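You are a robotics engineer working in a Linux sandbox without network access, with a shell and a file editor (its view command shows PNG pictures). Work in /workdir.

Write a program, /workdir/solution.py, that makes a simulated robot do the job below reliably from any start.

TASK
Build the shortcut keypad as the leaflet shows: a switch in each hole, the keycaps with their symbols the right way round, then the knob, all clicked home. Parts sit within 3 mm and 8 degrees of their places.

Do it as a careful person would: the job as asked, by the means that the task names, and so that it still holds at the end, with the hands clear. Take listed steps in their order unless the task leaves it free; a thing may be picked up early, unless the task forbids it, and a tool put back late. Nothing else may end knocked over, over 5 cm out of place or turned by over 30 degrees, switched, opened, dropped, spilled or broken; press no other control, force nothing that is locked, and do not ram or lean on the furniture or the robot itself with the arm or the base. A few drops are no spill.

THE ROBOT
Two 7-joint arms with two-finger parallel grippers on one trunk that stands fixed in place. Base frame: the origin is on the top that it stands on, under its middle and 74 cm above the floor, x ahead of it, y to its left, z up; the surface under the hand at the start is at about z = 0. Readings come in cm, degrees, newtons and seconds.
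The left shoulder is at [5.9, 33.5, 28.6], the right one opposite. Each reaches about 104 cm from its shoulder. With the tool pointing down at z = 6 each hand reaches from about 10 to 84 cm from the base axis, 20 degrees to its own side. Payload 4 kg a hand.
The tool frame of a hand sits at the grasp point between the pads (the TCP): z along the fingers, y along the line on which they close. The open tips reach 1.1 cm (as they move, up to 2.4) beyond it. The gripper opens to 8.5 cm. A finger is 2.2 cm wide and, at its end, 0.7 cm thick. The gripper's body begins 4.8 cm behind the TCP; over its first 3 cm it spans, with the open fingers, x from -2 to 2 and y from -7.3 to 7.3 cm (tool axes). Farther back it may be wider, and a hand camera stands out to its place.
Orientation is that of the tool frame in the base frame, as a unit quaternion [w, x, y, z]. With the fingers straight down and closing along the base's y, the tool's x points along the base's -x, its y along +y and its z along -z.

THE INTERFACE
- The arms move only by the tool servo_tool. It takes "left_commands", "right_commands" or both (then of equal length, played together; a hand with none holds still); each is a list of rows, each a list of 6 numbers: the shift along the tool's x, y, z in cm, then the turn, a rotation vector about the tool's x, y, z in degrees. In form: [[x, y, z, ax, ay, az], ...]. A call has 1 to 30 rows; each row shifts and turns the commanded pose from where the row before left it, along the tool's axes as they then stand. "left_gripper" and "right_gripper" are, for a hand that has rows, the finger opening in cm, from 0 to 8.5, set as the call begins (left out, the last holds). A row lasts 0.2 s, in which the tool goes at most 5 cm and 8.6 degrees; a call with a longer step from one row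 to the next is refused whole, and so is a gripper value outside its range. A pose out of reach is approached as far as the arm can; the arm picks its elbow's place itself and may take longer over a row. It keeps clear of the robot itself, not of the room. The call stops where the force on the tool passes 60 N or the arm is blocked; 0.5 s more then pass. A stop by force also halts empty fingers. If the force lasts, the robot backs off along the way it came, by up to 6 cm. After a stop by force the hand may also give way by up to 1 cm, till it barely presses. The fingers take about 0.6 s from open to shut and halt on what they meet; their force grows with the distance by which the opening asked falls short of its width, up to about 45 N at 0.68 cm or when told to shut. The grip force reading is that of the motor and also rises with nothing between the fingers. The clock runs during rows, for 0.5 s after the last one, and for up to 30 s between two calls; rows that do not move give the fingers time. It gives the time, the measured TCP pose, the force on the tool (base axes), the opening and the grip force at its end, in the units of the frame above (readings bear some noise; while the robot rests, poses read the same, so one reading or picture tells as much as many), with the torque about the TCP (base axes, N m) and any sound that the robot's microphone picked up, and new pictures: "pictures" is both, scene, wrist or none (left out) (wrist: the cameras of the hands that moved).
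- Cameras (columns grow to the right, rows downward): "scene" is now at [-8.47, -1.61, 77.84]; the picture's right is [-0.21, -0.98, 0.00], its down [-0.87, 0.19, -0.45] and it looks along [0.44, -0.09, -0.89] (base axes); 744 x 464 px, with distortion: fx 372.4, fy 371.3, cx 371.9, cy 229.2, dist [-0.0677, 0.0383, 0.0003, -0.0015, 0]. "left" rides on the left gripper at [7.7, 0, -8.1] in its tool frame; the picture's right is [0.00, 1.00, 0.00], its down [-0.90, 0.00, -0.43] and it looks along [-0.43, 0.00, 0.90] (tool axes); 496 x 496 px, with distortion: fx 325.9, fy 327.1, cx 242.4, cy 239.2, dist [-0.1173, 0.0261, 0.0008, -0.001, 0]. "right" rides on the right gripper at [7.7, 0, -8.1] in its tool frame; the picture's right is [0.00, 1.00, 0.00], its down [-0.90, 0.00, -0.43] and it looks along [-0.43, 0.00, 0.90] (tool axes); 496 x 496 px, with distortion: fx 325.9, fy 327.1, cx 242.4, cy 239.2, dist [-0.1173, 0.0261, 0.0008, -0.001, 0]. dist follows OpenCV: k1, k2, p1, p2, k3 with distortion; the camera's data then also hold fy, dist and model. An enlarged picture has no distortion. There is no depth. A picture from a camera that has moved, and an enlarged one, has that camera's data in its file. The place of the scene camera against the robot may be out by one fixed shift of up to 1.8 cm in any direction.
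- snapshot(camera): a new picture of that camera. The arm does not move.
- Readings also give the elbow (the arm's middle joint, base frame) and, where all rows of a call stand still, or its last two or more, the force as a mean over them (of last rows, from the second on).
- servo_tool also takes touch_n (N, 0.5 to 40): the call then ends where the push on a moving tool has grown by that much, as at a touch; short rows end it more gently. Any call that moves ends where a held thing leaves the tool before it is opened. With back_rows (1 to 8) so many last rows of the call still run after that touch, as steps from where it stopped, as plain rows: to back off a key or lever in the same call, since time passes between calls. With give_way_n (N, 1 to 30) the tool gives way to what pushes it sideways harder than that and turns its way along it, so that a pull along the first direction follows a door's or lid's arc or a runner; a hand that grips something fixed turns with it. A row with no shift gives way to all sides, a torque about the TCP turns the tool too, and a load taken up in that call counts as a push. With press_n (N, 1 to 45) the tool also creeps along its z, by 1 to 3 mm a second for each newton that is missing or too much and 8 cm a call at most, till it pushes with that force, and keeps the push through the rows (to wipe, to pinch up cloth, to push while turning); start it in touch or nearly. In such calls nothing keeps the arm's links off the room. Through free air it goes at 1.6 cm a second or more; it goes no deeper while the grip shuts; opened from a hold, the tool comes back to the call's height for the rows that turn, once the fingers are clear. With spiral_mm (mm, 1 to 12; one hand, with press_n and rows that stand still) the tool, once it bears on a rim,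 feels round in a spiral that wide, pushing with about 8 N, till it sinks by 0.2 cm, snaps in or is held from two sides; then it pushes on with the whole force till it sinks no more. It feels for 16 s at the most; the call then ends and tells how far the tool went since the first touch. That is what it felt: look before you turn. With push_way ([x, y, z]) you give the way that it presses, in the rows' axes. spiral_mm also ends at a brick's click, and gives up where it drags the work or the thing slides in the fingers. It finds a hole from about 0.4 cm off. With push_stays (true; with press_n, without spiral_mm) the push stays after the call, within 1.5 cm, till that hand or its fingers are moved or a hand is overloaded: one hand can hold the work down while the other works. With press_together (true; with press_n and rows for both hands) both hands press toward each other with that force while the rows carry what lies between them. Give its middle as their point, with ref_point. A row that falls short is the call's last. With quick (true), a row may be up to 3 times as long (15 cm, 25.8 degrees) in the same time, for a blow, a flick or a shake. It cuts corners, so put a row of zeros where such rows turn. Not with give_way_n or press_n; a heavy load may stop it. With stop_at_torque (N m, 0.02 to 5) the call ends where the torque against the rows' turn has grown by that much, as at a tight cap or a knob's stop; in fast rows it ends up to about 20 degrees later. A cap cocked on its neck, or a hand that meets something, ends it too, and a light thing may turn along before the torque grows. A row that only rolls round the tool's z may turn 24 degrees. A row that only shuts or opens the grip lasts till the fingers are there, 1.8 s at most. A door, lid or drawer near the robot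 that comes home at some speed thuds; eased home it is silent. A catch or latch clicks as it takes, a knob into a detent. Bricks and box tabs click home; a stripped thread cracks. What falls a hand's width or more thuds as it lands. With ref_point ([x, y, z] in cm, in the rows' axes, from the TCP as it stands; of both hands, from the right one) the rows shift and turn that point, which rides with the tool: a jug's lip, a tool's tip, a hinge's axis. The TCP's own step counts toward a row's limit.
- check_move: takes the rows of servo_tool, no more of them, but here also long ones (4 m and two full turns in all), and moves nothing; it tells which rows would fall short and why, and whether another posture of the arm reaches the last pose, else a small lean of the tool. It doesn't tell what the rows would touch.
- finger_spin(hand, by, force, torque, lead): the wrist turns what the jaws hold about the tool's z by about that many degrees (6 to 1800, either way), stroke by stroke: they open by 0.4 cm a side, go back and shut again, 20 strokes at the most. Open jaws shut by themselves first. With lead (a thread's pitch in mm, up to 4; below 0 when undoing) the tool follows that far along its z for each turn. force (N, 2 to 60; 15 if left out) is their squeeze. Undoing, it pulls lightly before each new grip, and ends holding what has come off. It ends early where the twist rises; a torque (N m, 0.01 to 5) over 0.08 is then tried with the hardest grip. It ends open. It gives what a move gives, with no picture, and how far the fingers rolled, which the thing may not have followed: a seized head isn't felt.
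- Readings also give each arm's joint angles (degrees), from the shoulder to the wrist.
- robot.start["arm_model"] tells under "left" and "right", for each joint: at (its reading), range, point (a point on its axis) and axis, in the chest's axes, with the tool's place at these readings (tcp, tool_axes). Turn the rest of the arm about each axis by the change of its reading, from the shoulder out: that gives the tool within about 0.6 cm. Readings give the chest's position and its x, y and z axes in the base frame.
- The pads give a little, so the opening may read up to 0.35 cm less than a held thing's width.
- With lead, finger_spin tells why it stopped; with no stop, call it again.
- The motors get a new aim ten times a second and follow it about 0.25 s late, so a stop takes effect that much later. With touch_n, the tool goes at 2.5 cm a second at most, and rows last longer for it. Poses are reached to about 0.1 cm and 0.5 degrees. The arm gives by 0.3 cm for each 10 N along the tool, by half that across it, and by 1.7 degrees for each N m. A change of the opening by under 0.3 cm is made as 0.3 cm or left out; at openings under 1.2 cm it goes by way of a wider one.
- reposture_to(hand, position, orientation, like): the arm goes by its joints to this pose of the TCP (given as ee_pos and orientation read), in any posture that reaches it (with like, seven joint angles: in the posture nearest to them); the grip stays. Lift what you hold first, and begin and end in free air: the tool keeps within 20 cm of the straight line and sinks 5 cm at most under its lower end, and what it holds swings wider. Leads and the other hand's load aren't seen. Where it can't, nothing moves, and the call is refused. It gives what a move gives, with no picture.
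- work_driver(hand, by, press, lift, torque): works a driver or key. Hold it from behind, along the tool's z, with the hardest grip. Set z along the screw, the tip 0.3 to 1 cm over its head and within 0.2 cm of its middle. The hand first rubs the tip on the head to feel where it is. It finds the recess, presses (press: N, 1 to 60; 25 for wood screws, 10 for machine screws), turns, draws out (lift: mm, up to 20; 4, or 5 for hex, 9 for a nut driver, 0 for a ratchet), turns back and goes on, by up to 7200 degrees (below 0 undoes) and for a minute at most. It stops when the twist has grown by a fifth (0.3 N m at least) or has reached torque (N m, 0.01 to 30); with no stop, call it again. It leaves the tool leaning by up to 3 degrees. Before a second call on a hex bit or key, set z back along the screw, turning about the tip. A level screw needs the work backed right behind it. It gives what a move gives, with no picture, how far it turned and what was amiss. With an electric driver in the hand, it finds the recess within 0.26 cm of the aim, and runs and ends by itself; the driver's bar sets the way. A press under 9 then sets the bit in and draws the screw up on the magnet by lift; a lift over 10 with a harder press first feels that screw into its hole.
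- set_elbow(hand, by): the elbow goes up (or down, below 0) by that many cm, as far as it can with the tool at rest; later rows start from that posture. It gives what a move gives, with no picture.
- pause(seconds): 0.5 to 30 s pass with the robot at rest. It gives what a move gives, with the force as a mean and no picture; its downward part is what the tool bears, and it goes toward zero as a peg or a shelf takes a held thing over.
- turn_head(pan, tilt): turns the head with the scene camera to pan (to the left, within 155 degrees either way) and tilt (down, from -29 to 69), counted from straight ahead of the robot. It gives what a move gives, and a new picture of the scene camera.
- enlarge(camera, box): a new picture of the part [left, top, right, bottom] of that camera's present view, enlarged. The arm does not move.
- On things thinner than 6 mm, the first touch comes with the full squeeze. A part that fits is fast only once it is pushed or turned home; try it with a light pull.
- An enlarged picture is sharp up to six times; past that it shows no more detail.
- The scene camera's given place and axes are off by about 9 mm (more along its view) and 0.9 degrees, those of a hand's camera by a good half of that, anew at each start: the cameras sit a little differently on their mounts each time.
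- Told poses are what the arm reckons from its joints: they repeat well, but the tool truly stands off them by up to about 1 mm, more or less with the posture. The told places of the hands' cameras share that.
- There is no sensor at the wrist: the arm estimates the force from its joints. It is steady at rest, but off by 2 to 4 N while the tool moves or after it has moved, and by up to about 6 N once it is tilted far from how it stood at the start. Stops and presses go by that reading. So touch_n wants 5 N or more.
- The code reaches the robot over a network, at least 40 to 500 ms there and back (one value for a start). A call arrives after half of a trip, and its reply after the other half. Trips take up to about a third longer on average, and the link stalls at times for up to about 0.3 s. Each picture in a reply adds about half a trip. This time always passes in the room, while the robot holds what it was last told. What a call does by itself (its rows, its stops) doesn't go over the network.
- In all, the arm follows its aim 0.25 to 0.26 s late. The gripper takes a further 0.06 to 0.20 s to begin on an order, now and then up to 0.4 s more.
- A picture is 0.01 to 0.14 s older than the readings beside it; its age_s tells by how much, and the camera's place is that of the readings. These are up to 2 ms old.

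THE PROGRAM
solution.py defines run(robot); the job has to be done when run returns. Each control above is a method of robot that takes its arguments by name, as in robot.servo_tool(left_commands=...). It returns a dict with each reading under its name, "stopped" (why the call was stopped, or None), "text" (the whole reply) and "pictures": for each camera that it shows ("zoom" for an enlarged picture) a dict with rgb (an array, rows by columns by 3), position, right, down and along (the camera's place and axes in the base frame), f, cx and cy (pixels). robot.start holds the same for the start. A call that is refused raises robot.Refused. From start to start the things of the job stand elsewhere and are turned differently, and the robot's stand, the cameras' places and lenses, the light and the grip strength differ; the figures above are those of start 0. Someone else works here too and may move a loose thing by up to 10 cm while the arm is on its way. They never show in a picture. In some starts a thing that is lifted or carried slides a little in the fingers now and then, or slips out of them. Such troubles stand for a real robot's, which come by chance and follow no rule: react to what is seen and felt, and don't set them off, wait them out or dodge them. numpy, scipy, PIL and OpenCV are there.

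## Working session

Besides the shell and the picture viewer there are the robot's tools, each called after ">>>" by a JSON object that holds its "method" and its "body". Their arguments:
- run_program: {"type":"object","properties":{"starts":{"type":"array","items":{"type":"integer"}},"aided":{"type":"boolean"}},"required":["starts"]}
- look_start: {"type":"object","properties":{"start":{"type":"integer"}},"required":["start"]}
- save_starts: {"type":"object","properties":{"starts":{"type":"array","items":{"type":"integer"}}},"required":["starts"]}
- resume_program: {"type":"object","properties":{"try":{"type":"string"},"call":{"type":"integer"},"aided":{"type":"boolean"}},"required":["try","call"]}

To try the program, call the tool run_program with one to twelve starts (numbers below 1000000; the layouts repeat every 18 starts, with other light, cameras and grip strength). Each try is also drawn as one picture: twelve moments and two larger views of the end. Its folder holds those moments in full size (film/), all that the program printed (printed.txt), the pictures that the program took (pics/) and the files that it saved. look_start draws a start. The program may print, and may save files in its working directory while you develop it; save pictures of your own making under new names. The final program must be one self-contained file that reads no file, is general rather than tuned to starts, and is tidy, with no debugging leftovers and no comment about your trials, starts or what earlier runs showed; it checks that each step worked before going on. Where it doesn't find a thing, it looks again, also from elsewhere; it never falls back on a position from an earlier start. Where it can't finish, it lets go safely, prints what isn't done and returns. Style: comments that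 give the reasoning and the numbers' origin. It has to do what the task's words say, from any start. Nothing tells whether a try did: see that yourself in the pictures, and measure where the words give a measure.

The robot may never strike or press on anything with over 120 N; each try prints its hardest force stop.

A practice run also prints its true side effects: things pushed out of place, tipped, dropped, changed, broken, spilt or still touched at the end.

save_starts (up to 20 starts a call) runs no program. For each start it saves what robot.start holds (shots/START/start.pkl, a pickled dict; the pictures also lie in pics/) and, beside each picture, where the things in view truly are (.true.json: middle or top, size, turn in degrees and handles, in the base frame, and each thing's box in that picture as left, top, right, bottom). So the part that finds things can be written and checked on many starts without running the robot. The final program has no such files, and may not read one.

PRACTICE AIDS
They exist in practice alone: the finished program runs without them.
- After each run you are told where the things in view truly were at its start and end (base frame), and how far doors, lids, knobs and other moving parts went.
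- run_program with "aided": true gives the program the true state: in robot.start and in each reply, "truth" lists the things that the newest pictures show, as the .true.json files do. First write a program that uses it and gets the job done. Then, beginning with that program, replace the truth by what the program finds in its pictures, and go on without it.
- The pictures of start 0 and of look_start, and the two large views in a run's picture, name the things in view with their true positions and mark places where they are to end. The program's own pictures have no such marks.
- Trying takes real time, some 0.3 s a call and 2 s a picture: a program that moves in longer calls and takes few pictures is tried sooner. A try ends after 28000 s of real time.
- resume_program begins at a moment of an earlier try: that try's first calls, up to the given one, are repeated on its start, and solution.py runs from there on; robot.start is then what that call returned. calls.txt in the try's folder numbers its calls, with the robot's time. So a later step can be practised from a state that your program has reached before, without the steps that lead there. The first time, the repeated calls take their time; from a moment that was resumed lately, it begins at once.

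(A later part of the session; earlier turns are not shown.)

```bash
cd /workdir && sed -n 1050,1560p solution.py
```

```text
        """A cost that grows toward the ends of the arm's reach and of the last joint's range,
        and toward the robot's mast and shoulders."""
        wrist = apply(pose, (0, 0, -HAND))
        span = np.linalg.norm(wrist - self.shoulder)
        wound = abs(wrap(yaw_of(pose) - self.bearing(pose) - 180))
        if not 25.5 < span < UPPER_ARM + FOREARM - 0.8 or wound > 172:
            return np.inf
        return (15 * max(span - 67, 30 - span, 0) + 4 * max(wound - 135, 0)
                + 20 * max(18 - wrist[0], 0))

    def check(self, way):
        """What the robot says to going from here through all these stations."""
        poses = [self.pose]
        for start, goal in zip([self.here(), *way], way):
            poses += glide(start, goal, 40, 90)[1:]
        try:
            text = self.robot.check_move(**{self.name + "_commands": rows_along(poses)})["text"]
        except self.robot.Refused:
            return "The way is so long that rows would fall short."
        return text

    def servo(self, rows, gap=None, **options):
        options[self.name + "_commands"] = rows
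        if gap is not None:
            self.asked = options[self.name + "_gripper"] = float(gap)
        try:
            reply = self.robot.servo_tool(**options)
        except self.robot.Refused as refusal:
            raise Trouble(f"the {self.name} arm refused a move: {refusal}") from refusal
        self.readings.update(reply)
        self.clicked |= any(sound in str(reply.get("heard")) for sound in ("snap", "click"))
        if "left the tool" in str(reply["stopped"]):
            raise Trouble(f"the part has slipped out of the {self.name} hand")
        return reply

    def move(self, goal, gap=None):
        """Goes straight to a station through free air; rows are kept under 5 cm and 8.6 degrees."""
        for _ in range(4):
            rows = rows_along(glide(self.here(), goal, 4.5, 8))
            stopped = self.servo(rows[:29] + [STILL], gap)["stopped"]
            if stopped:
                raise Trouble(f"the {self.name} arm was stopped: {stopped}")
            miss = self.here() - goal
            if np.linalg.norm(miss[:3]) < 0.4 and np.abs(miss[3:]).max() < 2:
                return
            if np.linalg.norm(self.reading("force")) > 15:
                break
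        raise Trouble(f"the {self.name} arm does not reach its goal")

    def move_near(self, pose, gap=None):
        """Goes straight to a pose close by, turning the short way."""
        self.move(self.station(pose, self.here()[3]), gap)

    def follow(self, way, gap=None):
        """Turning or tilting the hand swings the elbow out and down, toward whatever stands
        beside the bench. So that is done in legs, and the elbow is raised after each."""
        for goal in way:
            start = self.here()
            legs = int((np.abs(goal - start)[3:5] / (70, 20)).max()) + 1
            for station in np.linspace(start, goal, legs + 1)[1:]:
                self.move(station, gap)
                elbow = self.reading("elbow")
                sunk = self.elbow_for(self.pose)[2] - elbow[2]
                if sunk > (2 if abs(elbow[1]) > 45 else 4):
                    self.readings.update(self.robot.set_elbow(hand=self.name, by=float(sunk - 0.5)))

    @property
    def wrist_is_flipped(self):
        """When a tilt has brought the hand in line with the forearm, the wrist can come back bent
        the other way, with the forearm rolled by half a turn to the end of its range."""
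        return abs(self.reading("joint angles")[4]) > 100

    def swing(self, axis, angle):
        """Turns the hand about an axis through the wrist; 4 degrees a row are 2.2 cm at the TCP."""
        start, wrist = self.pose, frame(apply(self.pose, (0, 0, -HAND)))
        poses = []
        for share in np.linspace(0, 1, int(abs(angle) / 4) + 2):
            turn = np.eye(4)
            turn[:3, :3] = Rotation.from_rotvec(unit(axis) * angle * share, degrees=True).as_matrix()
            poses.append(wrist @ turn @ inverse(wrist) @ start)
        rows = rows_along(poses)
        for done in range(0, len(rows), 30):
            if self.servo(rows[done:done + 30])["stopped"]:
                raise Trouble(f"the {self.name} wrist was stopped")

    def unflip_wrist(self):
        """Bends the wrist through straight, rolls the forearm back and lets the hand down again."""
        def forearm():
            return apply(self.pose, (0, 0, -HAND)) - self.reading("elbow")

        try:
            self.swing(np.cross(self.pose[:3, 2], forearm()), 30 - self.reading("joint angles")[5])
            self.swing(forearm(), -self.forearm_sense * self.reading("joint angles")[4])
        finally:
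            self.swing(np.cross(self.pose[:3, 2], (0, 0, -1)), 180 - tilt_of(self.pose))

    def settle(self, pose, within):
        """Mends a small error sideways. The joints stick and then overshoot by about 0.05 cm,
        so each move takes only a little over half of it."""
        for _ in range(5):
            miss = (self.pose - pose)[:2, 3]
            if np.linalg.norm(miss) < within:
                return
            self.shift((*(-0.55 * miss), 0))

    def shift(self, by):
        self.servo([[*(np.asarray(by) @ self.pose[:3, :3]).tolist(), 0.0, 0.0, 0.0], STILL])

    def creep(self, way, force, briskly=0.0, slowly=0.0):
        """Goes that way, so many cm briskly and then slowly, till the push has grown by the force;
        gives whether it has.

        A stop takes 0.25 s and the arm gives by 0.3 cm for each 10 N, so the push goes on to grow
        by 20 N at 0.45 cm a row, and by 4 N at 0.1 cm a row.
        """
        rows, way = [], np.asarray(way) @ self.pose[:3, :3]
        for length, step in ((briskly, 0.45), (slowly, 0.1)):
            count = int(np.ceil(length / step))
            rows += [[*(length / count * way).tolist(), 0.0, 0.0, 0.0] for _ in range(count)]
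        for done in range(0, len(rows), 30):
            stopped = self.servo(rows[done:done + 30], touch_n=force)["stopped"]
            if stopped:
                return True
        return False

    def sink(self, force, briskly=0.0, slowly=0.0):
        return self.creep((0, 0, -1), force, briskly, slowly)

    def feel_round(self):
        """Slides the held part over a rim in a spiral, till it drops in."""
        self.servo([STILL] * 3, press_n=8, spiral_mm=4, push_way=(-self.pose[2, :3]).tolist())

    def set_gap(self, gap):
        if self.servo([STILL] * 3, gap)["stopped"]:
            raise Trouble(f"the {self.name} fingers were stopped")

    def squeeze(self, width):
        """Grips with about 20 N. Told to go only a little past the part's width, the fingers slow
        down before they meet it and cannot shoot it away."""
        self.set_gap(width - 0.33)


# ------------------------------------------------------------------------------ the workplace

# The leaflet's stand, upright in the frame of the sheet's lower edge.
STAND = [Solid(WHITE, (rectangle(-21.5, 21.5, -0.5, 20), -0.3),
               (rectangle(-21.5, 21.5, 14.8, 20), 26.3))]
BENCH = [prism(WHITE, square(200), -5, 0)]
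UNKNOWN_THING = [prism(BLACK, disc(1.2, 12), 0, 1.7)]
KEYPAD_BLOCK = [prism(BLACK, oblong(*PLATE_HALF), -PLATE_HEIGHT, 0),
                prism(BLACK, oblong(6.3, 2.7), 0, 2.0)]
OVERHEAD = 33.0     # TCP height at which the fingertips pass 4 cm over the stand
CARRY = 4.4         # a carried part clears the keys by 0.8 cm, and has no far way to fall
MID_REACH = (42, 0)             # the hands reach 10 to 84 cm out
WINDINGS = (0, 70, -70, 130, -130)      # angles of the last joint, from the easiest on
LOOSELY = (1, 1, 1, 5, 1, 1)    # the doubt about a pose seen by a camera that is not calibrated


@functools.lru_cache(maxsize=None)
def hand_points(gap):
    return np.vstack([edge_points(finger_shape(gap), 0.5, ends=True)[0],
                      edge_points(WRIST_SHAPE, 2.5, ends=True)[0]])


def room_between(points, bodies):
    return min((solid.distance(apply(inverse(pose), points)).min()
                for shape, pose in bodies for solid in shape), default=np.inf)


class Workplace:
    """What is known about the bench, how it is found out, and how the arms get about."""

    def __init__(self, robot):
        self.robot = robot
        self.scene = Camera(robot, "scene")
        self.arms = [Arm(robot, "left"), Arm(robot, "right")]
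        self.working = None     # the one arm that is not parked
        self.keypad = None
        self.stand = None
        self.margin = 5.0       # kept from the stand; it shrinks as the cameras are calibrated
        self.head = {}          # the pan and tilt of the latest scene view
        self.loose = []         # the things that lie about
        self.clutter = []       # those that were no parts when nothing had been touched yet
        self.spots = []         # points of the bench that are known to be flat
        self.fitted = []        # the steps that are done

    # Getting about

    def headroom(self, arm, poses, gap):
        """The least distance of hand and forearm from the stand, less the margin."""
        points = []
        for pose in poses:
            forearm = np.linspace(apply(pose, (0, 0, -HAND)), arm.elbow_for(pose), 8)
            points += [apply(pose, hand_points(gap)), forearm - (0, 0, 5)]
        return room_between(np.vstack(points), [(STAND, self.stand)]) - self.margin

    def routes(self, arm, start, goal, gap):
        """Ways between two stations that keep off the stand, the plainest first."""
        def via(place, height):
            at = [np.r_[place, height, station[3], 180, 0] for station in (start, goal)]
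            return [[(at[0] + at[1]) / 2, goal], [*at, goal]]

        low = max(min(start[2], goal[2]), CARRY + 2.6)
        over = [np.r_[end[:2], max(OVERHEAD, end[2]), end[3:]] for end in (start, goal)]
        in_the_open = (32, 0)       # between the arms, where both can turn the hand all round
        least = min(0, self.headroom(arm, [nudge(start)], gap))
        for way in ([goal], *via(self.keypad[:2, 3], low), *via(in_the_open, low), [*over, goal],
                    *via(in_the_open, OVERHEAD)):
            poses = [pose for leg in zip([start, *way], way) for pose in glide(*leg, 3, 15)[1:]]
            if self.headroom(arm, poses, gap) >= least:
                yield way

    def engage(self, arm):
        if self.working is not arm:
            self.park()

    def way_to(self, arm, pose, gap, then=()):
        """A way to the pose that the arm can follow and go on from, or None."""
        if arm.strain(pose) == np.inf:
            return None
        self.engage(arm)
        for way in itertools.islice(self.routes(arm, arm.here(), arm.station(pose), gap), 4):
            verdict = arm.check([*way, *then])
            if "fall short" not in verdict:
                return way
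            if "no clear posture" in verdict:
                break
        return None

    def travel(self, arm, pose, gap=None):
        """Takes the arm to the pose, with the other one parked; False if there is no way."""
        way = self.way_to(arm, pose, round(arm.gap, 1) if gap is None else gap)
        if way is not None:
            self.working = arm
            arm.follow(way, gap)
        return way is not None

    def hover(self, arm, point, wound, gap):
        """Goes there, fingers down, with the last joint about so far from mid-range."""
        yaw = arm.bearing(tool_pose(point, 0)) + 180 + wound
        return self.travel(arm, tool_pose(point, yaw), gap)

    def hover_anyhow(self, arm, point, gap):
        return any(self.hover(arm, point, wound, gap) for wound in WINDINGS)

    def parking_pose(self, arm):
        """Ahead of the shoulder and higher than the stand, where the arm hides nothing."""
        return tool_pose((45, np.sign(arm.shoulder[1]) * 43, 38), 180)

    def park(self):
        arm = self.working
        if arm is not None:
            if not self.travel(arm, self.parking_pose(arm), 3.0):
                raise Trouble(f"the {arm.name} arm finds no way back")
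            self.working = None

    def mend_posture(self):
        """Undoes a flipped wrist, between the arms and higher than the stand."""
        arm = self.working
        if arm is not None and arm.wrist_is_flipped:
            place = 32, np.sign(arm.shoulder[1]) * 12, OVERHEAD
            if self.hover_anyhow(arm, place, 3.0) and arm.reading("joint angles")[5] < 0:
                arm.unflip_wrist()

    # Getting to know the cameras

    def prepare(self):
        """Clears the view, calibrates the cameras and notes what lies on the bench."""
        for arm in self.arms:
            # The hands may start next to the stand, so they first go straight up.
            arm.move_near(raised(arm.pose, 38 - arm.pose[2, 3]))
            arm.follow([arm.station(self.parking_pose(arm))])
        for _ in range(4):
            with contextlib.suppress(*MISHAPS):
                if self.get_bearings():
                    break
        else:
            raise Stuck("the cameras get no good view of the keypad")
        self.survey(next(self.scene_views()))
        self.clutter = [thing for thing in self.loose if thing.kind is None]
        # What lies between the kit's parts is flat bench. Clear of the robot's foot, that is a
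        # safe place to put one down.
        kit = [part.middle for part in self.loose if part.kind]
        kit += list(apply(self.keypad, np.c_[square(8), np.zeros(4)]))
        hull = cv2.convexHull(np.float32(kit)[:, :2].copy())
        grid = plane_grid(frame(self.keypad[:3, 3]), 30, 30, 3)[..., :2].reshape(-1, 2)
        self.spots = [spot for spot in grid
                      if spot[0] > 16 and cv2.pointPolygonTest(hull, spot.tolist(), False) > 0]

    def get_bearings(self):
        """Calibrates all three cameras on the keypad; False if that was moved meanwhile, or if
        the views were poor."""
        self.park()
        if not any(self.first_sight(view) for view in self.scene_views()):
            raise Stuck("the keypad and its leaflet are not to be seen")
        first = self.keypad

        def unmoved():
            self.park()
            view = self.scene_view()
            again = find_keypad(view, first[:3, 3], 3, [])
            same = (again is not None and apart(again, first) < 0.5
                    and abs(wrap(yaw_of(again) - yaw_of(first), 180)) < 2)
            return view if same else None

        if not any(self.glimpse(arm) for arm in self.arms) or not unmoved():
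            return False
        # The scene camera's error is common to the keypad and the stand.
        self.stand, self.margin = shifted(self.stand, (self.keypad - first)[:3, 3]), 2.0
        able = [arm for arm in self.arms if self.glimpse(arm) and self.calibrate_hand(arm)]
        view = unmoved()
        if able and view:
            self.arms = able
            self.calibrate_scene(view, first)
        return bool(able and view)

    def scene_view(self):
        return View(self.robot.turn_head(**self.head)["pictures"]["scene"], self.scene)

    def scene_views(self):
        """The bench from straight ahead and, if asked for more, with the head to either side."""
        for pan in (0, -25, 25):
            self.head = {"pan": pan, "tilt": 58}
            yield self.scene_view()

    def first_sight(self, view):
        """Finds keypad and stand with the scene camera as it is told; gives whether it has."""
        seen = find_keypad(view, (*MID_REACH, PLATE_HEIGHT), 36, [], (1, 1, 3, 5, 0, 0),
                           rises=(-3, 0, 3))
        if seen is None:
            return False
        # The camera's errors add up to several cm in height. The keypad's size tells how many.
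        self.scene.zero += seen[2, 3] - PLATE_HEIGHT
        self.keypad = raised(seen, PLATE_HEIGHT - seen[2, 3])
        self.stand, self.margin = find_leaflet(View(view.picture, self.scene), self.keypad), 5.0
        return self.stand is not None

    def glimpse(self, arm):
        """Finds the keypad with a hand's camera that need not be calibrated yet."""
        if not self.hover_anyhow(arm, raised(self.keypad, 17)[:3, 3], 0.0):
            return False
        seen = find_keypad(arm.view(), self.keypad[:3, 3], 14, [], LOOSELY)
        if seen is not None:
            self.keypad = frame((*seen[:2, 3], PLATE_HEIGHT), yaw_of(seen))
        return seen is not None

    def calibrate_hand(self, arm):
        """Feels the plate's height, then looks at it from all round; False if out of reach."""
        seen = self.keypad
        if not self.hover_anyhow(arm, raised(seen, 5.5)[:3, 3], 0.0):
            return False
        touched = arm.sink(6, briskly=2.2, slowly=2.0)
        error = arm.pose[2, 3] - fingertip(0) - PLATE_HEIGHT
        arm.move_near(raised(arm.pose, 3.5))
        if not touched or abs(error) > 0.5:
            return False
        arm.camera.zero += error
        sightings = []
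        # The last joint's angle, and where the plate is in the tool frame: near and far, left and
        # right, and on the camera's side of the fingers. The last two are spares.
        for wound, *place in ((0, 2, 0, 6), (80, 2, 0, 6), (40, 4, 5, 15), (-40, 1, -5, 15),
                              (-80, 2, 0, 6), (-130, 2, 0, 9), (130, 2, 0, 9)):
            yaw = arm.bearing(tool_pose(seen[:3, 3], 0)) + 180 + wound
            lookout = tool_pose(seen[:3, 3], yaw) @ inverse(frame(place))
            if len(sightings) < 5 and self.travel(arm, lookout, 0.0):
                view = arm.view()
                pose = find_keypad(view, seen[:3, 3], 2, [], LOOSELY)
                if pose is not None and apart(pose, seen) < 2.5:
                    sightings.append((view, pose))
        if len(sightings) < 3:
            return False
        self.keypad, support = calibrate(arm.camera, sightings, seen, (2, 2, 5))
        return support > 0.7

    def calibrate_scene(self, view, rough):
        """Sets the scene camera by the keypad as the hands know it, then finds the stand anew."""
        close = self.scene.close_up(view, rough[:3, 3], 9)
        pose = fit_keypad(close, rough, [], (1, 1, 2, 3, 1, 1), (12, 6, 3, 1.5))[0]
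        calibrate(self.scene, [(close, pose)], self.keypad, (0.02, 0.02, 0.1))
        stand = find_leaflet(View(view.picture, self.scene), self.keypad)
        if stand is not None:
            self.stand, self.margin = stand, 1.2

    # Looking

    def known(self, kind):
        return [part for part in self.loose if part.kind is kind]

    def big_things(self):
        return [(STAND, self.stand), (keypad_shape(self.fitted), self.keypad)]

    def take_stock(self, view, around, half, tipped=None, expected=False):
        """Replaces what was known within half cm of a point by what the view shows there."""
        view.blockers += self.big_things()
        found = find_parts(view, around, half, tipped, self.clutter, expected)

        def outdated(old):
            covered = np.abs(old.middle - around)[:2].max() < half - 0.5
            return (any(np.linalg.norm(old.middle - new.middle) <= 1.6 for new in found)
                    or covered and in_sight(view, old.middle))

        self.loose = found + [old for old in self.loose if not outdated(old)]
        return found

    def survey(self, view, tipped=None):
        """Goes through the bench within reach in nine tiles that are enlarged about 3.5 times."""
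        for tile in itertools.product((-29, 0, 29), (-31, 0, 31)):
            middle = np.r_[np.add(MID_REACH, tile), 0.8]
            self.take_stock(self.scene.close_up(view, middle, 16.5), middle, 16, tipped)

    def look_closer(self, part):
        """Measures a part with a hand's camera, from as near as a hand gets."""
        inward = unit(self.keypad[:2, 3] - part.middle[:2])
        for back, arm, wound in itertools.product((4, 10, 16), self.arms, WINDINGS):
            if self.hover(arm, (*(part.middle[:2] + back * inward), 14), wound, 6.0):
                view = arm.view()
                if in_sight(view, part.middle):
                    self.take_stock(view, part.middle, 6, part.kind, expected=True)
                    return

    def refit_keypad(self, arm):
        """Measures the keypad with the hand's camera; gives the view, or None if it is gone."""
        view = arm.view()
        pose = measure_keypad(view, self.keypad, self.fitted)
        if pose is None:
            rough = find_keypad(view, self.keypad[:3, 3], 12, self.fitted, yaw=yaw_of(self.keypad))
            pose = None if rough is None else measure_keypad(view, rough, self.fitted)
        if pose is None:
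            return None
        self.keypad = pose
        return view

    def keypad_views(self):
        """Views of the keypad, each with its arm: from where the hand is, then from all round."""
        arm = self.working
        if arm is not None and apart(arm.pose, self.keypad) < 9:
            view = self.refit_keypad(arm)
            if view is not None:
                yield arm, view
        for turn in (90, 270, 0, 180):
            lookout = self.keypad @ tool_pose((0, 0, 0), turn) @ frame((-3.5, 0, -12))
            arms = sorted(self.arms, key=lambda arm: arm is not self.working)
            arm = next((arm for arm in arms if self.travel(arm, lookout, 3.0)), None)
            view = arm and self.refit_keypad(arm)
            if view is not None:
                yield arm, view
            elif arm is not None:
                self.seek_keypad()

    def seek_keypad(self):
        """After the keypad has been moved: finds it with the scene camera."""
        self.park()
        for view in self.scene_views():
            view.blockers = [(STAND, self.stand)]
            pose = find_keypad(view, self.keypad[:3, 3], 20, self.fitted, yaw=yaw_of(self.keypad))
            if pose is not None:
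                self.keypad = pose
                return
        raise Trouble("the keypad is not to be seen")

    def search(self, kind):
        """Looks for a kind of part: with the head from three sides, then with a hand from above."""
        self.park()
        for view in self.scene_views():
            self.survey(view, kind)
            if self.known(kind):
                return True
        places = plane_grid(frame((*self.keypad[:2, 3], 18)), 36, 36, 18).reshape(-1, 3)
        for place in sorted(places, key=lambda place: np.linalg.norm(place - self.keypad[:3, 3])):
            arms = sorted(self.arms, key=lambda arm: np.linalg.norm(place - arm.shoulder))
            with contextlib.suppress(Trouble):
                arm = next((arm for arm in arms if self.hover(arm, place, 0, 6.0)), None)
                if arm is not None:
                    self.take_stock(arm.view(), apply(arm.pose, (6, 0, 0)), 14, kind)
            if self.known(kind):
                return True
        return False


# --------------------------------------------------------------------------------- building

# A part that has entered rests on its catch, 0.15 cm short of home; one that bears on a rim
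# is at least 0.35 cm short.
ENTERED = 0.26


@dataclass(eq=False)
class Plan:
    """One carry: home to the keypad, or to a free spot from where the part can be gripped better."""
    arm: Arm
    part: Part
    grip: np.ndarray        # the tool's pose as it grips
    release: np.ndarray     # and as it lets go
    cost: float
    home: bool = False
    pinch: float = 0.0      # the width of a part that is taken as it lies, not by its flat sides

    @property
    def opening(self):
        return round(self.pinch + 0.6, 1) if self.pinch else self.part.kind.width + 1.0

    @property
    def lookout(self):
        """From 6 cm behind the grip, the part is mid-picture and clear of the fingertips."""
        swung = tilt_of(self.part.pose) > 10 and not self.pinch
        over = grip_pose(self.part, yaw_of(self.grip), 0) if swung else self.grip
        return over @ frame((0, 0, -6))


def tips_at(place, tilt, past=0.55):
    """The tool's pose with its fingertips at the place. Tilted tips reach so many cm past it, so
```

```bash
cd /workdir && sed -n 1560,2088p solution.py
```

```text
    """The tool's pose with its fingertips at the place. Tilted tips reach so many cm past it, so
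    that their low corner gets a hold on the foot of what stands there."""
    past = np.clip(tilt / 36, -past, past)
    return tool_pose(np.subtract(place, (past, 0, 0)), 0, tilt) @ frame((0, 0, -fingertip(0)))


def grip_pose(part, yaw, tilt, past=0.55):
    """Tilted fingers, 2.2 cm wide, keep their low corner 0.12 cm over the bench."""
    height = part.kind.grip if tilt == 0 else 0.12 + 1.1 * abs(np.sin(np.radians(tilt)))
    foot = frame((*part.middle[:2], lowest(part.kind.shape, part.pose)), yaw)
    return foot @ tips_at((0, 0, height), tilt, past)


def grips(part, tilts=(0,)):
    """Grips with the pads flat on two sides, each with the tool's tilt for setting the part down.

    A part that has tipped over is swung back by 80 degrees; at a tilt of -40 the camera is still
    1.5 cm over the bench. It is held near the tips, so that it comes down on the bench together
    with their other corner: let fall by half a centimetre, it would tumble.
    """
    lean = tilt_of(part.pose)
    yaws = yaw_of(part.pose) + np.arange(0, 360, 90 if part.kind.symmetry <= 4 else 30)
    if lean < 10:
        return [(grip_pose(part, yaw, tilt), tilt) for yaw in yaws for tilt in tilts]
    if lean < 165:
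        yaws = [np.degrees(np.arctan2(part.pose[1, 2], part.pose[0, 2]))]
    return [(grip_pose(part, yaw + turn, tilt, past=0.3), -tilt)
            for yaw in yaws for turn, tilt in ((0, 40), (180, -40))]


def set_down_pose(kind, held, spot, yaw, tilt):
    """The tool's pose, at that yaw and tilt, with which the held part rests on the spot."""
    tool = tool_pose((0, 0, 0), yaw, tilt)
    middle = apply(tool @ held, (0, 0, kind.height / 2))
    return shifted(tool, (*(spot - middle[:2]), -lowest(kind.shape, tool @ held)))


class Builder(Workplace):
    """Takes the parts to the keypad one by one."""

    def __init__(self, robot):
        super().__init__(robot)
        self.astray = False     # whether a part has left the bench and may be on the keypad

    # Planning. Costs count like cm of travel: a detour is cheap beside a close shave.

    def awkwardness(self, arm, pose, part):
        """A cost for having the open hand at that pose; infinite if it would touch something."""
        gap = part.kind.width + 1.0
        cost = arm.strain(pose) + arm.strain(raised(pose, 6)) / 2
        if cost == np.inf:
            return cost
        headroom = self.headroom(arm, [pose, raised(pose, 6)], gap)
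        points = apply(pose, hand_points(gap))
        points = points[points[:, 2] < 4.5]
        near = [other for other in self.loose if other is not part and apart(other.pose, pose) < 14]
        room = room_between(points, [(KEYPAD_BLOCK, self.keypad)]
                            + [(other.kind.shape, other.pose) for other in near if other.kind])
        # An unknown thing may be no more than a mark on the mat.
        doubt = room_between(points, [(UNKNOWN_THING, other.pose)
                                      for other in near if not other.kind])
        if headroom < 0 or room < -0.1:
            return np.inf
        return cost + 40 * max(3 - headroom, 0) + 400 * max(0.5 - room, 0) + 150 * (doubt < 0)

    def plans_home(self, arm, part, place):
        """Between the keys there is room only for fingers that close across the rows."""
        kind = part.kind
        for grip, _ in grips(part) if tilt_of(part.pose) < 10 else []:
            cost = self.awkwardness(arm, grip, part)
            for turn in (0, 180) if cost < np.inf else ():
                tips = (*place, kind.seat + kind.grip + fingertip(0))
                release = self.keypad @ tool_pose(tips, turn)
                askew = wrap(yaw_of(part.pose) - yaw_of(grip) + turn, 360 / kind.symmetry)
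                if abs(askew) < 1 and self.headroom(arm, [release], kind.width + 1.0) > 0:
                    swing = abs(arm.station(release)[3] - arm.station(grip)[3])
                    total = cost + arm.strain(release) + swing / 2
                    yield Plan(arm, part, grip, release, total, home=True)

    def plans_aside(self, arm, part, place):
        """For a part that lies too far, too near, hemmed in or tipped over."""
        return self.relays(arm, part, place, [
            (grip, tilt, self.awkwardness(arm, grip, part) + 4 * abs(tilt), 0.0)
            for grip, tilt in grips(part, (0, 12, -12, 24, -24, 33, -33, 40, -40, 48))])

    def plans_to_pinch(self, arm, part, place, tilts=(0,)):
        """For a part that lies on or against something: the tips go as deep as there is room."""
        outline = apply(part.pose, edge_points(part.kind.shape, 0.3, ends=True)[0])
        around = [(BENCH, np.eye(4)), (keypad_shape(self.fitted), self.keypad)] + [
            (other.kind.shape, other.pose) for other in self.loose
            if other.kind and 1 < apart(other.pose, part.pose) < 8]
        heights = np.arange(max(part.middle[2] - 0.6, 0.15), outline[:, 2].max() - 0.4, 0.15)
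        pinches = []
        for yaw, tilt in itertools.product(range(0, 360, 15), tilts):
            across = apply(inverse(frame(part.middle, yaw)), outline)[:, 1]
            width = across.max() - across.min()
            points = np.vstack([hand_points(round(width + change, 1)) for change in (0.6, -0.3)])
            points = points[points[:, 2] > -1.5]
            for height, aside in itertools.product(heights, (0, -0.6, 0.6)):
                tips = tips_at((aside, (across.max() + across.min()) / 2, height), tilt)
                grip = frame((*part.middle[:2], 0), yaw) @ tips
                if arm.strain(grip) == np.inf or self.headroom(arm, [grip], 3.0) < 0:
                    break
                if room_between(apply(grip, points), around) > 0.06:
                    # The narrowest way is the one with the pads flat on the part.
                    shallow = max(height - part.middle[2] + 0.3, 0)
                    poor = 600 * width + 400 * shallow + 100 * abs(aside)
                    pinches.append((grip, tilt, poor + arm.strain(grip), width))
                    break
        return self.relays(arm, part, place, pinches)

    def plans_to_reach(self, arm, part, place):
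        """For a part that upright fingers cannot reach, nor tilted ones square to its sides."""
        return self.plans_to_pinch(arm, part, place, (20, -20, 35, -35))

    def relays(self, arm, part, place, ways):
        """Plans that put the part down elsewhere, for ways to take it: (grip, tilt, cost, pinch)."""
        spots = self.free_spots(part) or [part.middle[:2]]
        onward = {}
        for grip, tilt, cost, pinch in ways:
            if cost == np.inf:
                continue
            held = inverse(grip) @ part.pose
            for (index, spot), turn in itertools.product(enumerate(spots), range(0, 360, 90)):
                release = set_down_pose(part.kind, held, spot, yaw_of(self.keypad) + turn, tilt)
                after = Part(part.kind, release @ held, part.score)
                period = 360 // (part.kind.symmetry if tilt_of(after.pose) < 45 else 1)
                key = index, round((yaw_of(after.pose) - yaw_of(self.keypad)) % period / 15)
                if key not in onward:
                    onward[key] = self.cost_from(after, part, place)
                swing = abs(arm.station(release)[3] - arm.station(grip)[3])
                if onward[key] < np.inf:
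                    total = cost + onward[key] + self.awkwardness(arm, release, part) + swing / 2
                    yield Plan(arm, part, grip, release, total, pinch=pinch)

    def cost_from(self, after, part, place):
        """What the next grip would cost once the part had been let go like that."""
        if tilt_of(after.pose) > 45:
            return min(self.awkwardness(arm, grip, part)
                       for arm in self.arms for grip, _ in grips(after))
        upright = Part(part.kind, frame((*after.middle[:2], 0), yaw_of(after.pose)), part.score)
        known, self.loose = self.loose, [other for other in self.loose if other is not part]
        costs = [plan.cost for arm in self.arms for plan in self.plans_home(arm, upright, place)]
        self.loose = known
        return min(costs, default=np.inf)

    def free_spots(self, part=None):
        """Up to ten places near the keypad, and apart from each other, with room for the hand."""
        taken = [other.middle[:2] for other in self.loose if other is not part]
        spots = []
        for spot in sorted(self.spots, key=lambda spot: np.linalg.norm(spot - self.keypad[:2, 3])):
            if (all(np.linalg.norm(spot - other) > 4.5 for other in taken + spots)
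                    and room_between([(*spot, 0.5)], [(KEYPAD_BLOCK, self.keypad)]) > 4.5
                    and room_between([(*spot, 0.5)], [(STAND, self.stand)]) > 8):
                spots.append(spot)
        return spots[:10]

    def choose(self, arms, parts, place, planners=None):
        """The cheapest plan that the robot can follow from where it stands, or None."""
        def cost(plan):
            way = plan.arm.station(plan.lookout) - plan.arm.here()
            return (plan.cost + np.linalg.norm(way[:3]) + abs(way[3]) / 4
                    + 100 * (plan.arm is not self.working) + 1000 * max(SURE - plan.part.score, 0))

        def roughly(arm, pose):
            return arm, *np.round(arm.station(pose) / (2, 2, 9, 10, 10, 10))

        for planner in planners or (self.plans_home, self.plans_aside, self.plans_to_pinch,
                                    self.plans_to_reach):
            plans = [plan for arm in arms for part in parts for plan in planner(arm, part, place)]
            barred = set()      # many plans share a pose that the robot cannot get to
            for plan in sorted((plan for plan in plans if plan.cost < np.inf), key=cost):
                arm, gap = plan.arm, plan.opening
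                ends = plan.grip, plan.release
                if len(barred) > 100 or any(roughly(arm, pose) in barred for pose in ends):
                    continue
                lifted, over = (arm.station(raised(pose, CARRY)) for pose in ends)
                down = [lifted, arm.station(plan.grip)]
                carry = next(self.routes(arm, lifted, over, gap), None)
                if carry and self.way_to(arm, plan.lookout, gap,
                                         [*down, lifted, *carry, arm.station(plan.release)]):
                    return plan
                gets_there = self.way_to(arm, plan.lookout, gap, down)
                barred.add(roughly(arm, plan.release if gets_there else plan.grip))
        return None

    # Carrying

    def approach(self, kind, place):
        """Chooses a part, looks at it from close by, and plans again by what is seen there."""
        if not self.known(kind) and not self.search(kind):
            self.astray, self.clutter = True, []
            raise Trouble(f"the {kind.name} is not to be found")
        plan = self.choose(self.arms, self.known(kind), place)
        if plan is None:
            # At the edge of reach, the scene camera's error of 1 cm can rule out every grip.
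            self.look_closer(self.known(kind)[0])
            plan = self.choose(self.arms, self.known(kind), place)
        if plan is None:
            self.clutter += self.known(kind)
            self.loose = [part for part in self.loose if part.kind is not kind]
            raise Trouble(f"there is no way to grip the {kind.name} and take it home")
        arm, expected = plan.arm, plan.part
        self.go(arm, plan.lookout, plan.opening)
        self.loose.remove(expected)
        for tipped in (None, kind) if tilt_of(expected.pose) < 10 else (kind,):
            found = self.take_stock(arm.view(), expected.middle, 11, tipped, expected=True)
            parts = [part for part in found
                     if part.kind is kind and apart(part.pose, expected.pose) < 2.5]
            if parts and parts[0].score > SURE:
                break
        if not parts:
            self.clutter.append(expected)
        plan = self.choose([arm], parts, place)
        if plan is None:
            raise Trouble(f"the {kind.name} does not lie as expected")
        return plan

    def go(self, arm, pose, gap=None):
        if not self.travel(arm, pose, gap):
            raise Trouble(f"the {arm.name} arm finds no way")

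    def pick(self, plan):
        """Takes the plan's part and lifts it."""
        arm, part = plan.arm, plan.part
        self.go(arm, raised(plan.grip, CARRY), plan.opening)
        arm.settle(plan.grip, 0.15)
        self.astray |= bool(plan.pinch)
        held = inverse(self.pinch(plan) if plan.pinch else self.grip(plan)) @ part.pose
        if not arm.holding:
            raise Trouble(f"the fingers did not get the {part.kind.name}")
        arm.load, self.astray = (part.kind, held), True
        self.loose = [other for other in self.loose if other is not part]
        arm.move_near(raised(arm.pose, CARRY))

    @staticmethod
    def grip(plan):
        """Feels the bench beside the part, to grip at the right height to 0.05 cm. Gives the
        tool's pose with its height counted from there."""
        arm, kind = plan.arm, plan.part.kind
        clearance = lowest(finger_shape(plan.opening), plan.grip)
        expected = plan.grip[2, 3] - clearance
        arm.sink(7, briskly=arm.pose[2, 3] - expected - 0.6, slowly=1.2)
        bench = arm.pose[2, 3]
        if bench - expected > 0.3:
            raise Trouble("the fingers met something on the way down")
        arm.shift((0, 0, clearance))
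        if abs(bench + clearance - arm.pose[2, 3]) > 0.06:
            arm.shift((0, 0, 0.55 * (bench + clearance - arm.pose[2, 3])))
        arm.squeeze(kind.width)
        if arm.gap > kind.width + 0.25:
            raise Trouble(f"the {kind.name} is askew between the fingers")
        return raised(arm.pose, expected - bench)

    @staticmethod
    def pinch(plan):
        """Closes by stages, as the part may turn to a narrower side. Gives the tool's pose."""
        arm = plan.arm
        arm.sink(7, briskly=arm.pose[2, 3] - plan.grip[2, 3] - 2.0)
        arm.settle(plan.grip, 0.08)
        if arm.sink(6, slowly=arm.pose[2, 3] - plan.grip[2, 3]):
            arm.shift((0, 0, 0.1))
        for width in np.arange(plan.pinch, 1.0, -0.3):
            arm.squeeze(width)
            if arm.gap > arm.asked + 0.22:
                break
        return arm.pose

    def measure_held(self, arm):
        """Where the part truly is in the fingers; it may have slid since it was gripped."""
        kind, held = arm.load
        if not arm.holding:
            raise Trouble(f"the {kind.name} has slipped out")
        view = arm.view(enlarged=True)

        def fitted_from(pitch):
            # The pads keep the part in their middle, but it can swing and slide between them.
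            swung = frame((0, 0, 2), pitch=pitch) @ frame((0, -held[1, 3], -2)) @ held
            pose = slide_onto_edges(view, kind.shape, arm.pose @ swung, 0.6)
            # The camera's remaining error shifts part and fingers alike.
            aside = (inverse(arm.pose) @ pose)[1, 3]
            view.blockers = [(finger_shape(arm.gap), arm.pose @ frame((0, aside, 0)))]
            return fit_edges(view, kind.shape, pose, (0.3, 0.3, 0.3, 5, 10, 5), (8, 5, 2.5))

        pose, support = fitted_from(0)
        if support < 0.7:
            pose, support = max(map(fitted_from, range(-30, 31, 10)), key=lambda fit: fit[1])
        if support < 0.6:
            raise Trouble(f"the {kind.name} is not to be made out in the fingers")
        arm.load = kind, inverse(arm.pose) @ pose
        return arm.load[1]

    def set_down(self, arm, release):
        """Lowers the part till it or a fingertip touches the bench, and lets go."""
        kind, held = arm.load
        self.go(arm, raised(release, CARRY))
        arm.sink(7, briskly=CARRY - 1.0, slowly=1.6)
        left_there = arm.holding
        middle = apply(arm.pose @ held, (0, 0, kind.height / 2))
        self.let_go(arm)
        self.astray = not left_there
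        # It may topple as the fingers open, so it is looked at from straight above.
        self.travel(arm, tool_pose((*middle[:2], 9), yaw_of(arm.pose)))
        self.take_stock(arm.view(), middle, 6, kind, expected=True)

    def put_aside(self, arm):
        """Sets the held part down on the nearest free spot."""
        kind, held = arm.load
        arm.move_near(raised(arm.pose, max(CARRY + 2.6 - arm.pose[2, 3], 0)))
        spots = sorted(self.free_spots(), key=lambda spot: np.linalg.norm(spot - arm.pose[:2, 3]))
        for spot, turn in itertools.product(spots, (0, 90, -90, 180)):
            yaw, pitch, _ = angles_of(arm.pose)
            release = set_down_pose(kind, held, spot, yaw + turn, pitch - 180)
            if (self.awkwardness(arm, release, Part(kind, None, 0)) < np.inf
                    and self.way_to(arm, raised(release, CARRY), 3.0, [arm.station(release)])):
                return self.set_down(arm, release)
        raise Stuck(f"there is no place to put the {kind.name} down")

    def let_go(self, arm, rise=6.0):
        """Opens by only 0.3 cm a side, as a key may be next to the fingers, and goes up."""
        arm.set_gap(min(max(arm.gap, 1.4) + 0.65, 8.5))
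        arm.load = None
        try:
            arm.move_near(raised(arm.pose, rise))
        except Trouble:
            # Next to the mast the arm may not get that high. It is enough to clear the keys.
            if arm.pose[2, 3] - fingertip(0) < CARRY - 0.3:
                raise

    # Joining

    def line_up(self, arm, place):
        """Measures part and keypad from one posture; gives the tool's pose with the part home."""
        for _ in range(3):
            kind, held = arm.load[0], self.measure_held(arm)
            if self.refit_keypad(arm) is None:
                raise Trouble("the keypad is not where it was")
            on_keypad = inverse(self.keypad) @ arm.pose @ held
            # The fingers close across the rows, and the part is squared up with the keypad.
            yaw = yaw_of(on_keypad) - wrap(yaw_of(inverse(self.keypad) @ arm.pose), 180)
            yaw -= wrap(yaw, 360 / kind.symmetry)
            home = self.keypad @ frame((*place, kind.seat), yaw) @ inverse(held)
            tips = (inverse(held) @ frame((0, 0, fingertip(0))))[:3, 3]
            if (not kind.grip_range[0] < tips[2] < kind.grip_range[1] or tilt_of(home) < 173
                    or np.abs(tips[:2]).max() > 0.6
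                    or abs(wrap(yaw_of(inverse(self.keypad) @ home), 180)) > 10):
                raise Trouble(f"the {kind.name} sits badly in the fingers")
            if apart(home, arm.pose) < 1.5 and abs(turn_between(home, arm.pose)[2]) < 15:
                return home
            self.go(arm, raised(home, CARRY - PLATE_HEIGHT - kind.seat))
        raise Trouble("the keypad does not stay in its place")

    def insert(self, arm, place):
        """Lowers the part into its hole or onto its post as far as the catch, and lets go."""
        kind = arm.load[0]
        lead_in = kind.meets - kind.seat
        arm.clicked = False
        for _ in range(3):
            home = self.line_up(arm, place)

            def proud():
                return arm.pose[2, 3] - home[2, 3]

            arm.move_near(raised(home, proud()))
            if arm.sink(10, briskly=proud() - lead_in - 0.25):
                raise Trouble(f"something is in the way of the {kind.name}")
            arm.settle(home, 0.04)
            arm.sink(7, slowly=lead_in + 0.8)
            if proud() > ENTERED and not arm.clicked:
                arm.feel_round()
            if proud() < ENTERED or arm.clicked:
                return self.let_go(arm, 3.2)
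            arm.move_near(raised(arm.pose, 1.2))
        raise Trouble(f"the {kind.name} does not go in")

    def press(self, arm, kind, place):
        """Pushes the part past its catch with the shut fingertips, as the grip alone would slip.
        Gives whether it is home."""
        aimed_at = self.keypad
        top = apply(aimed_at, (*place, kind.seat + kind.height + fingertip(0)))
        top = tool_pose(top, yaw_of(arm.pose))
        arm.move_near(raised(top, arm.pose[2, 3] - top[2, 3]), gap=0.0)
        arm.set_gap(0.0)
        if arm.sink(10, briskly=arm.pose[2, 3] - top[2, 3] - 0.6):
            raise Trouble(f"the {kind.name} stands too high")
        arm.clicked = False
        for force in (22, 32, 40):      # push fits take up to 45 N; no harder than is needed
            if not arm.clicked:
                arm.sink(force, slowly=3.0)
        proud = arm.pose[2, 3] - top[2, 3]
        arm.move_near(raised(top, 3))
        if arm.clicked:
            return True
        # Silence means that it had clicked as it was put in, if it was this part that was pressed.
        if not any(self.keypad_views()) or apart(self.keypad, aimed_at) > 0.4:
            raise Trouble("the keypad has moved under the fingers")
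        return abs(proud) < ENTERED

    def sits(self, part, place):
        """Whether the part is upright at that place of the keypad, the right way round."""
        pose = inverse(self.keypad) @ part.pose
        return (np.linalg.norm(pose[:2, 3] - place) < 0.25 and pose[2, 3] < part.kind.seat + 0.45
                and tilt_of(pose) < 8 and abs(wrap(yaw_of(pose), 360 / part.kind.symmetry)) < 8)

    def shows_in_place(self, view, kind, place):
        """Whether the view shows such a part sitting at that place."""
        view = copy.copy(view)
        view.blockers = view.blockers + [(keypad_shape(self.fitted), self.keypad)]
        on_its_catch = self.keypad @ frame((*place, kind.seat + 0.1))
        part = refine(view, Part(kind, on_its_catch, 1.0), UPRIGHT)
        return part.score > 0.7 and self.sits(part, place)

    def sweep(self, stray):
        """Pushes a part that stands in the alley between the rows off an end of the plate.

        The shut fingertips are 1.5 cm thick. 1.4 cm over the plate, the alley is 1.7 cm wide.
        """
        x, y, _ = apply(inverse(self.keypad), stray.middle)
        ends = (1, -1) if x > 0 else (-1, 1)
        for end, arm, turn in itertools.product(ends if abs(y) < 0.8 else (), self.arms, (0, 180)):
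            start, stop = (tool_pose((along, 0, 1.4 + fingertip(0)), turn)
                           for along in (x - 2.8 * end, 6.6 * end))
            over = raised(self.keypad @ start, 3)
            if (self.headroom(arm, [over, self.keypad @ stop], 0.0) > 0 and self.way_to(
                    arm, over, 0.0, [arm.station(self.keypad @ pose) for pose in (start, stop)])):
                self.go(arm, over, 0.0)
                self.refit_keypad(arm)
                arm.settle(self.keypad @ start, 0.04)
                arm.sink(6, briskly=2.2, slowly=0.8)
                arm.creep(end * self.keypad[:3, 0], 10, briskly=apart(start, stop))
                arm.move_near(raised(arm.pose, 6))
                self.take_stock(arm.view(), arm.pose[:3, 3], 9, stray.kind)
                return

    def finish(self, kind, place):
        """Looks for the part on the keypad. At its place it is pressed home, which does the
        step; from anywhere else it is taken off."""
        pressed = False
        for arm, view in self.keypad_views():
            in_place = not pressed and self.shows_in_place(view, kind, place)
            stray = None if in_place else find_stray(view, kind, self.keypad, self.fitted, self.loose)
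            if in_place or (stray and not pressed and self.sits(stray, place)):
                if self.press(arm, kind, place):
                    return True
                pressed = True
            elif stray:
                self.loose = [other for other in self.loose
                              if np.linalg.norm(other.middle - stray.middle) > 1.5]
                plan = self.choose(self.arms, [stray], place, [self.plans_to_pinch])
                if plan is None:
                    self.sweep(stray)
                else:
                    self.pick(plan)
                    self.set_down(plan.arm, plan.release)
                    return False
        self.astray = False
        return False

    def fit(self, kind, place):
        """One go at a step; gives whether it is done."""
        if not self.astray:
            self.mend_posture()
            plan = self.approach(kind, place)
            self.pick(plan)
            if plan.home:
                self.go(plan.arm, raised(plan.release, CARRY - PLATE_HEIGHT - kind.seat))
                self.insert(plan.arm, place)
            else:
                self.set_down(plan.arm, plan.release)
        return self.astray and self.finish(kind, place)

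    def recover(self, kind):
        """Empties the working hand, and looks at what lies under it."""
        arm = self.working
        if arm is None:
            return
        if arm.load is not None and arm.holding:
            return self.put_aside(arm)
        self.let_go(arm)
        self.take_stock(arm.view(), arm.pose[:3, 3], 12, kind)

    def do_step(self, kind, place):
        """Goes at a step, each time from what is seen anew, till it is done."""
        upset = False
        for _ in range(20):     # a part that has fallen on its head takes four goes
            try:
                if upset:
                    self.recover(kind)
                    upset = False
                if self.fit(kind, place):
                    self.fitted.append((kind, place))
                    self.astray = False
                    return
            except MISHAPS as mishap:
                print(f"The {kind.name} needs another go: {mishap}.")
                upset = True
        raise Stuck(f"the {kind.name} could not be fitted")

    def build(self):
        self.prepare()
        for kind, place in STEPS:
            self.do_step(kind, place)

    def withdraw(self):
        """Leaves the hands empty and clear, whatever state the job is in."""
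        arm = self.working
        if arm is None:
            return
        if arm.load and arm.holding:
            with contextlib.suppress(Stuck, *MISHAPS):
                self.put_aside(arm)
        with contextlib.suppress(Trouble):
            if arm.load and arm.holding:
                arm.sink(7, briskly=arm.pose[2, 3])
            self.let_go(arm)
        with contextlib.suppress(Trouble):
            self.park()


def run(robot):
    builder = Builder(robot)
    try:
        builder.build()
    except (Stuck, robot.Refused, *MISHAPS) as trouble:
        left = [f"{kind.name} {number}" if kind is SWITCH else kind.name
                for number, (kind, _) in enumerate(STEPS, 1) if number > len(builder.fitted)]
        print(f"Stopped because {trouble}. Not fitted: {', '.join(left)}.")
    finally:
        builder.withdraw()
```

```bash
cd /workdir && ls runs/037_start54917 && cat dev/build.py && cat dev/spirals.py && grep -n "#D" src/*.py | head -60
```

```text
calls.txt
film
film.png
log.txt
pics
printed.txt
solution.py
import glob,sys
src=''.join(open(f).read() for f in sorted(glob.glob('/workdir/src/[0-9]*.py')))
if 'final' in sys.argv:
    src=''.join(l for l in src.splitlines(True) if not l.rstrip().endswith('#dbg'))
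else:
    src+='''

import time as _time, traceback as _tb
_LOG=open('log.txt','w'); _T0=_time.time()
def note(*a,level=1):
    if level<3: print('%5.0f'%(_time.time()-_T0)+('~' if level>1 else ' '),*['(%.2f %.2f %.2f | %.1f %.1f %.1f)'%(*x[:3,3],*angles_of(x)) if getattr(x,'shape',None)==(4,4) else x for x in a],file=_LOG,flush=True)
_run=run
def run(robot):
    np.set_printoptions(suppress=True,linewidth=200)
    try: _run(robot)
    except BaseException:
        note('CRASH',_tb.format_exc()); print('CRASH')
    note('END cpu',_time.process_time())
'''
for mode in sys.argv[1:]:
    if mode!='final': src+=open(f'/workdir/dev/inject_{mode}.py').read()
open('/workdir/solution.py','w').write(src.rstrip('\n')+'\n')
compile(src,'s','exec')
import glob,os,sys,json
# insertions (a zoom of the held part, then a plain view, then moves) that hold one long call
tot=n=0
for run in sys.argv[1:]:
    pics=sorted([f for f in glob.glob(run+'/pics/*.json') if '/000_' not in f and 'true' not in f],key=lambda f:int(os.path.basename(f).split('_')[0]))
    calls=[l.split() for l in open(run+'/calls.txt') if l.split()[0].isdigit()]
    pc=[int(c[0]) for c in calls if c[-1] in('snapshot','enlarge','turn_head')]
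    out=[];k=0
    for i,p in enumerate(pics[:-2]):
        if 'zoom' in p and json.load(open(p))['position'][2]<50 and 'zoom' not in pics[i+1]:
            k+=1; tot+=1
            d=[(round(float(calls[j][1])-float(calls[j-1][1]),1)) for j in range(pc[i+1],pc[i+2]) if calls[j][-1]=='servo_tool']
            if any(calls[j][-1]=='check_move' for j in range(pc[i+1],pc[i+2])): continue
            long=[x for x in d[2:] if x>4.6]
            if long: out.append(f"{k}{os.path.basename(pics[i+1]).split('_')[1][0]}:{long[0]}"); n+=1
    if out: print(run,' '.join(out))
print(n,'of',tot)
```

```bash
cd /workdir && python dev/spirals.py runs/031_start* runs/032_start* runs/035_start* runs/036_start* 2>&1 | tail -70
```

```text
runs/031_start108 7r:9.1
runs/031_start1205 1l:17.7 4l:17.6
runs/031_start310 4l:6.2
runs/031_start419 3l:17.2
runs/031_start529 2r:17.3
runs/031_start914 8l:9.9
runs/032_start13003 1r:13.8 7r:9.6
runs/032_start5013 1l:17.7 5l:17.4
runs/032_start7014 6r:7.2
runs/032_start8018 7r:17.4
runs/032_start9011 18l:17.2
runs/035_start36008 11r:17.3
runs/035_start36181 6r:17.3
runs/035_start36909 1l:17.3
runs/035_start37093 15r:11.8 16r:9.7
runs/035_start37275 1r:9.2
runs/035_start37440 6r:16.9 8r:15.4
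runs/035_start37623 1r:10.4 2r:17.4 4r:17.2 5r:17.0 9r:17.4
runs/036_start54917 1l:9.1 3l:15.3 4l:10.9 5l:17.5
runs/036_start55088 11l:17.2
runs/036_start55631 2l:7.0 6l:16.9
runs/036_start55984 15r:16.9 19r:17.5
36 of 915
```

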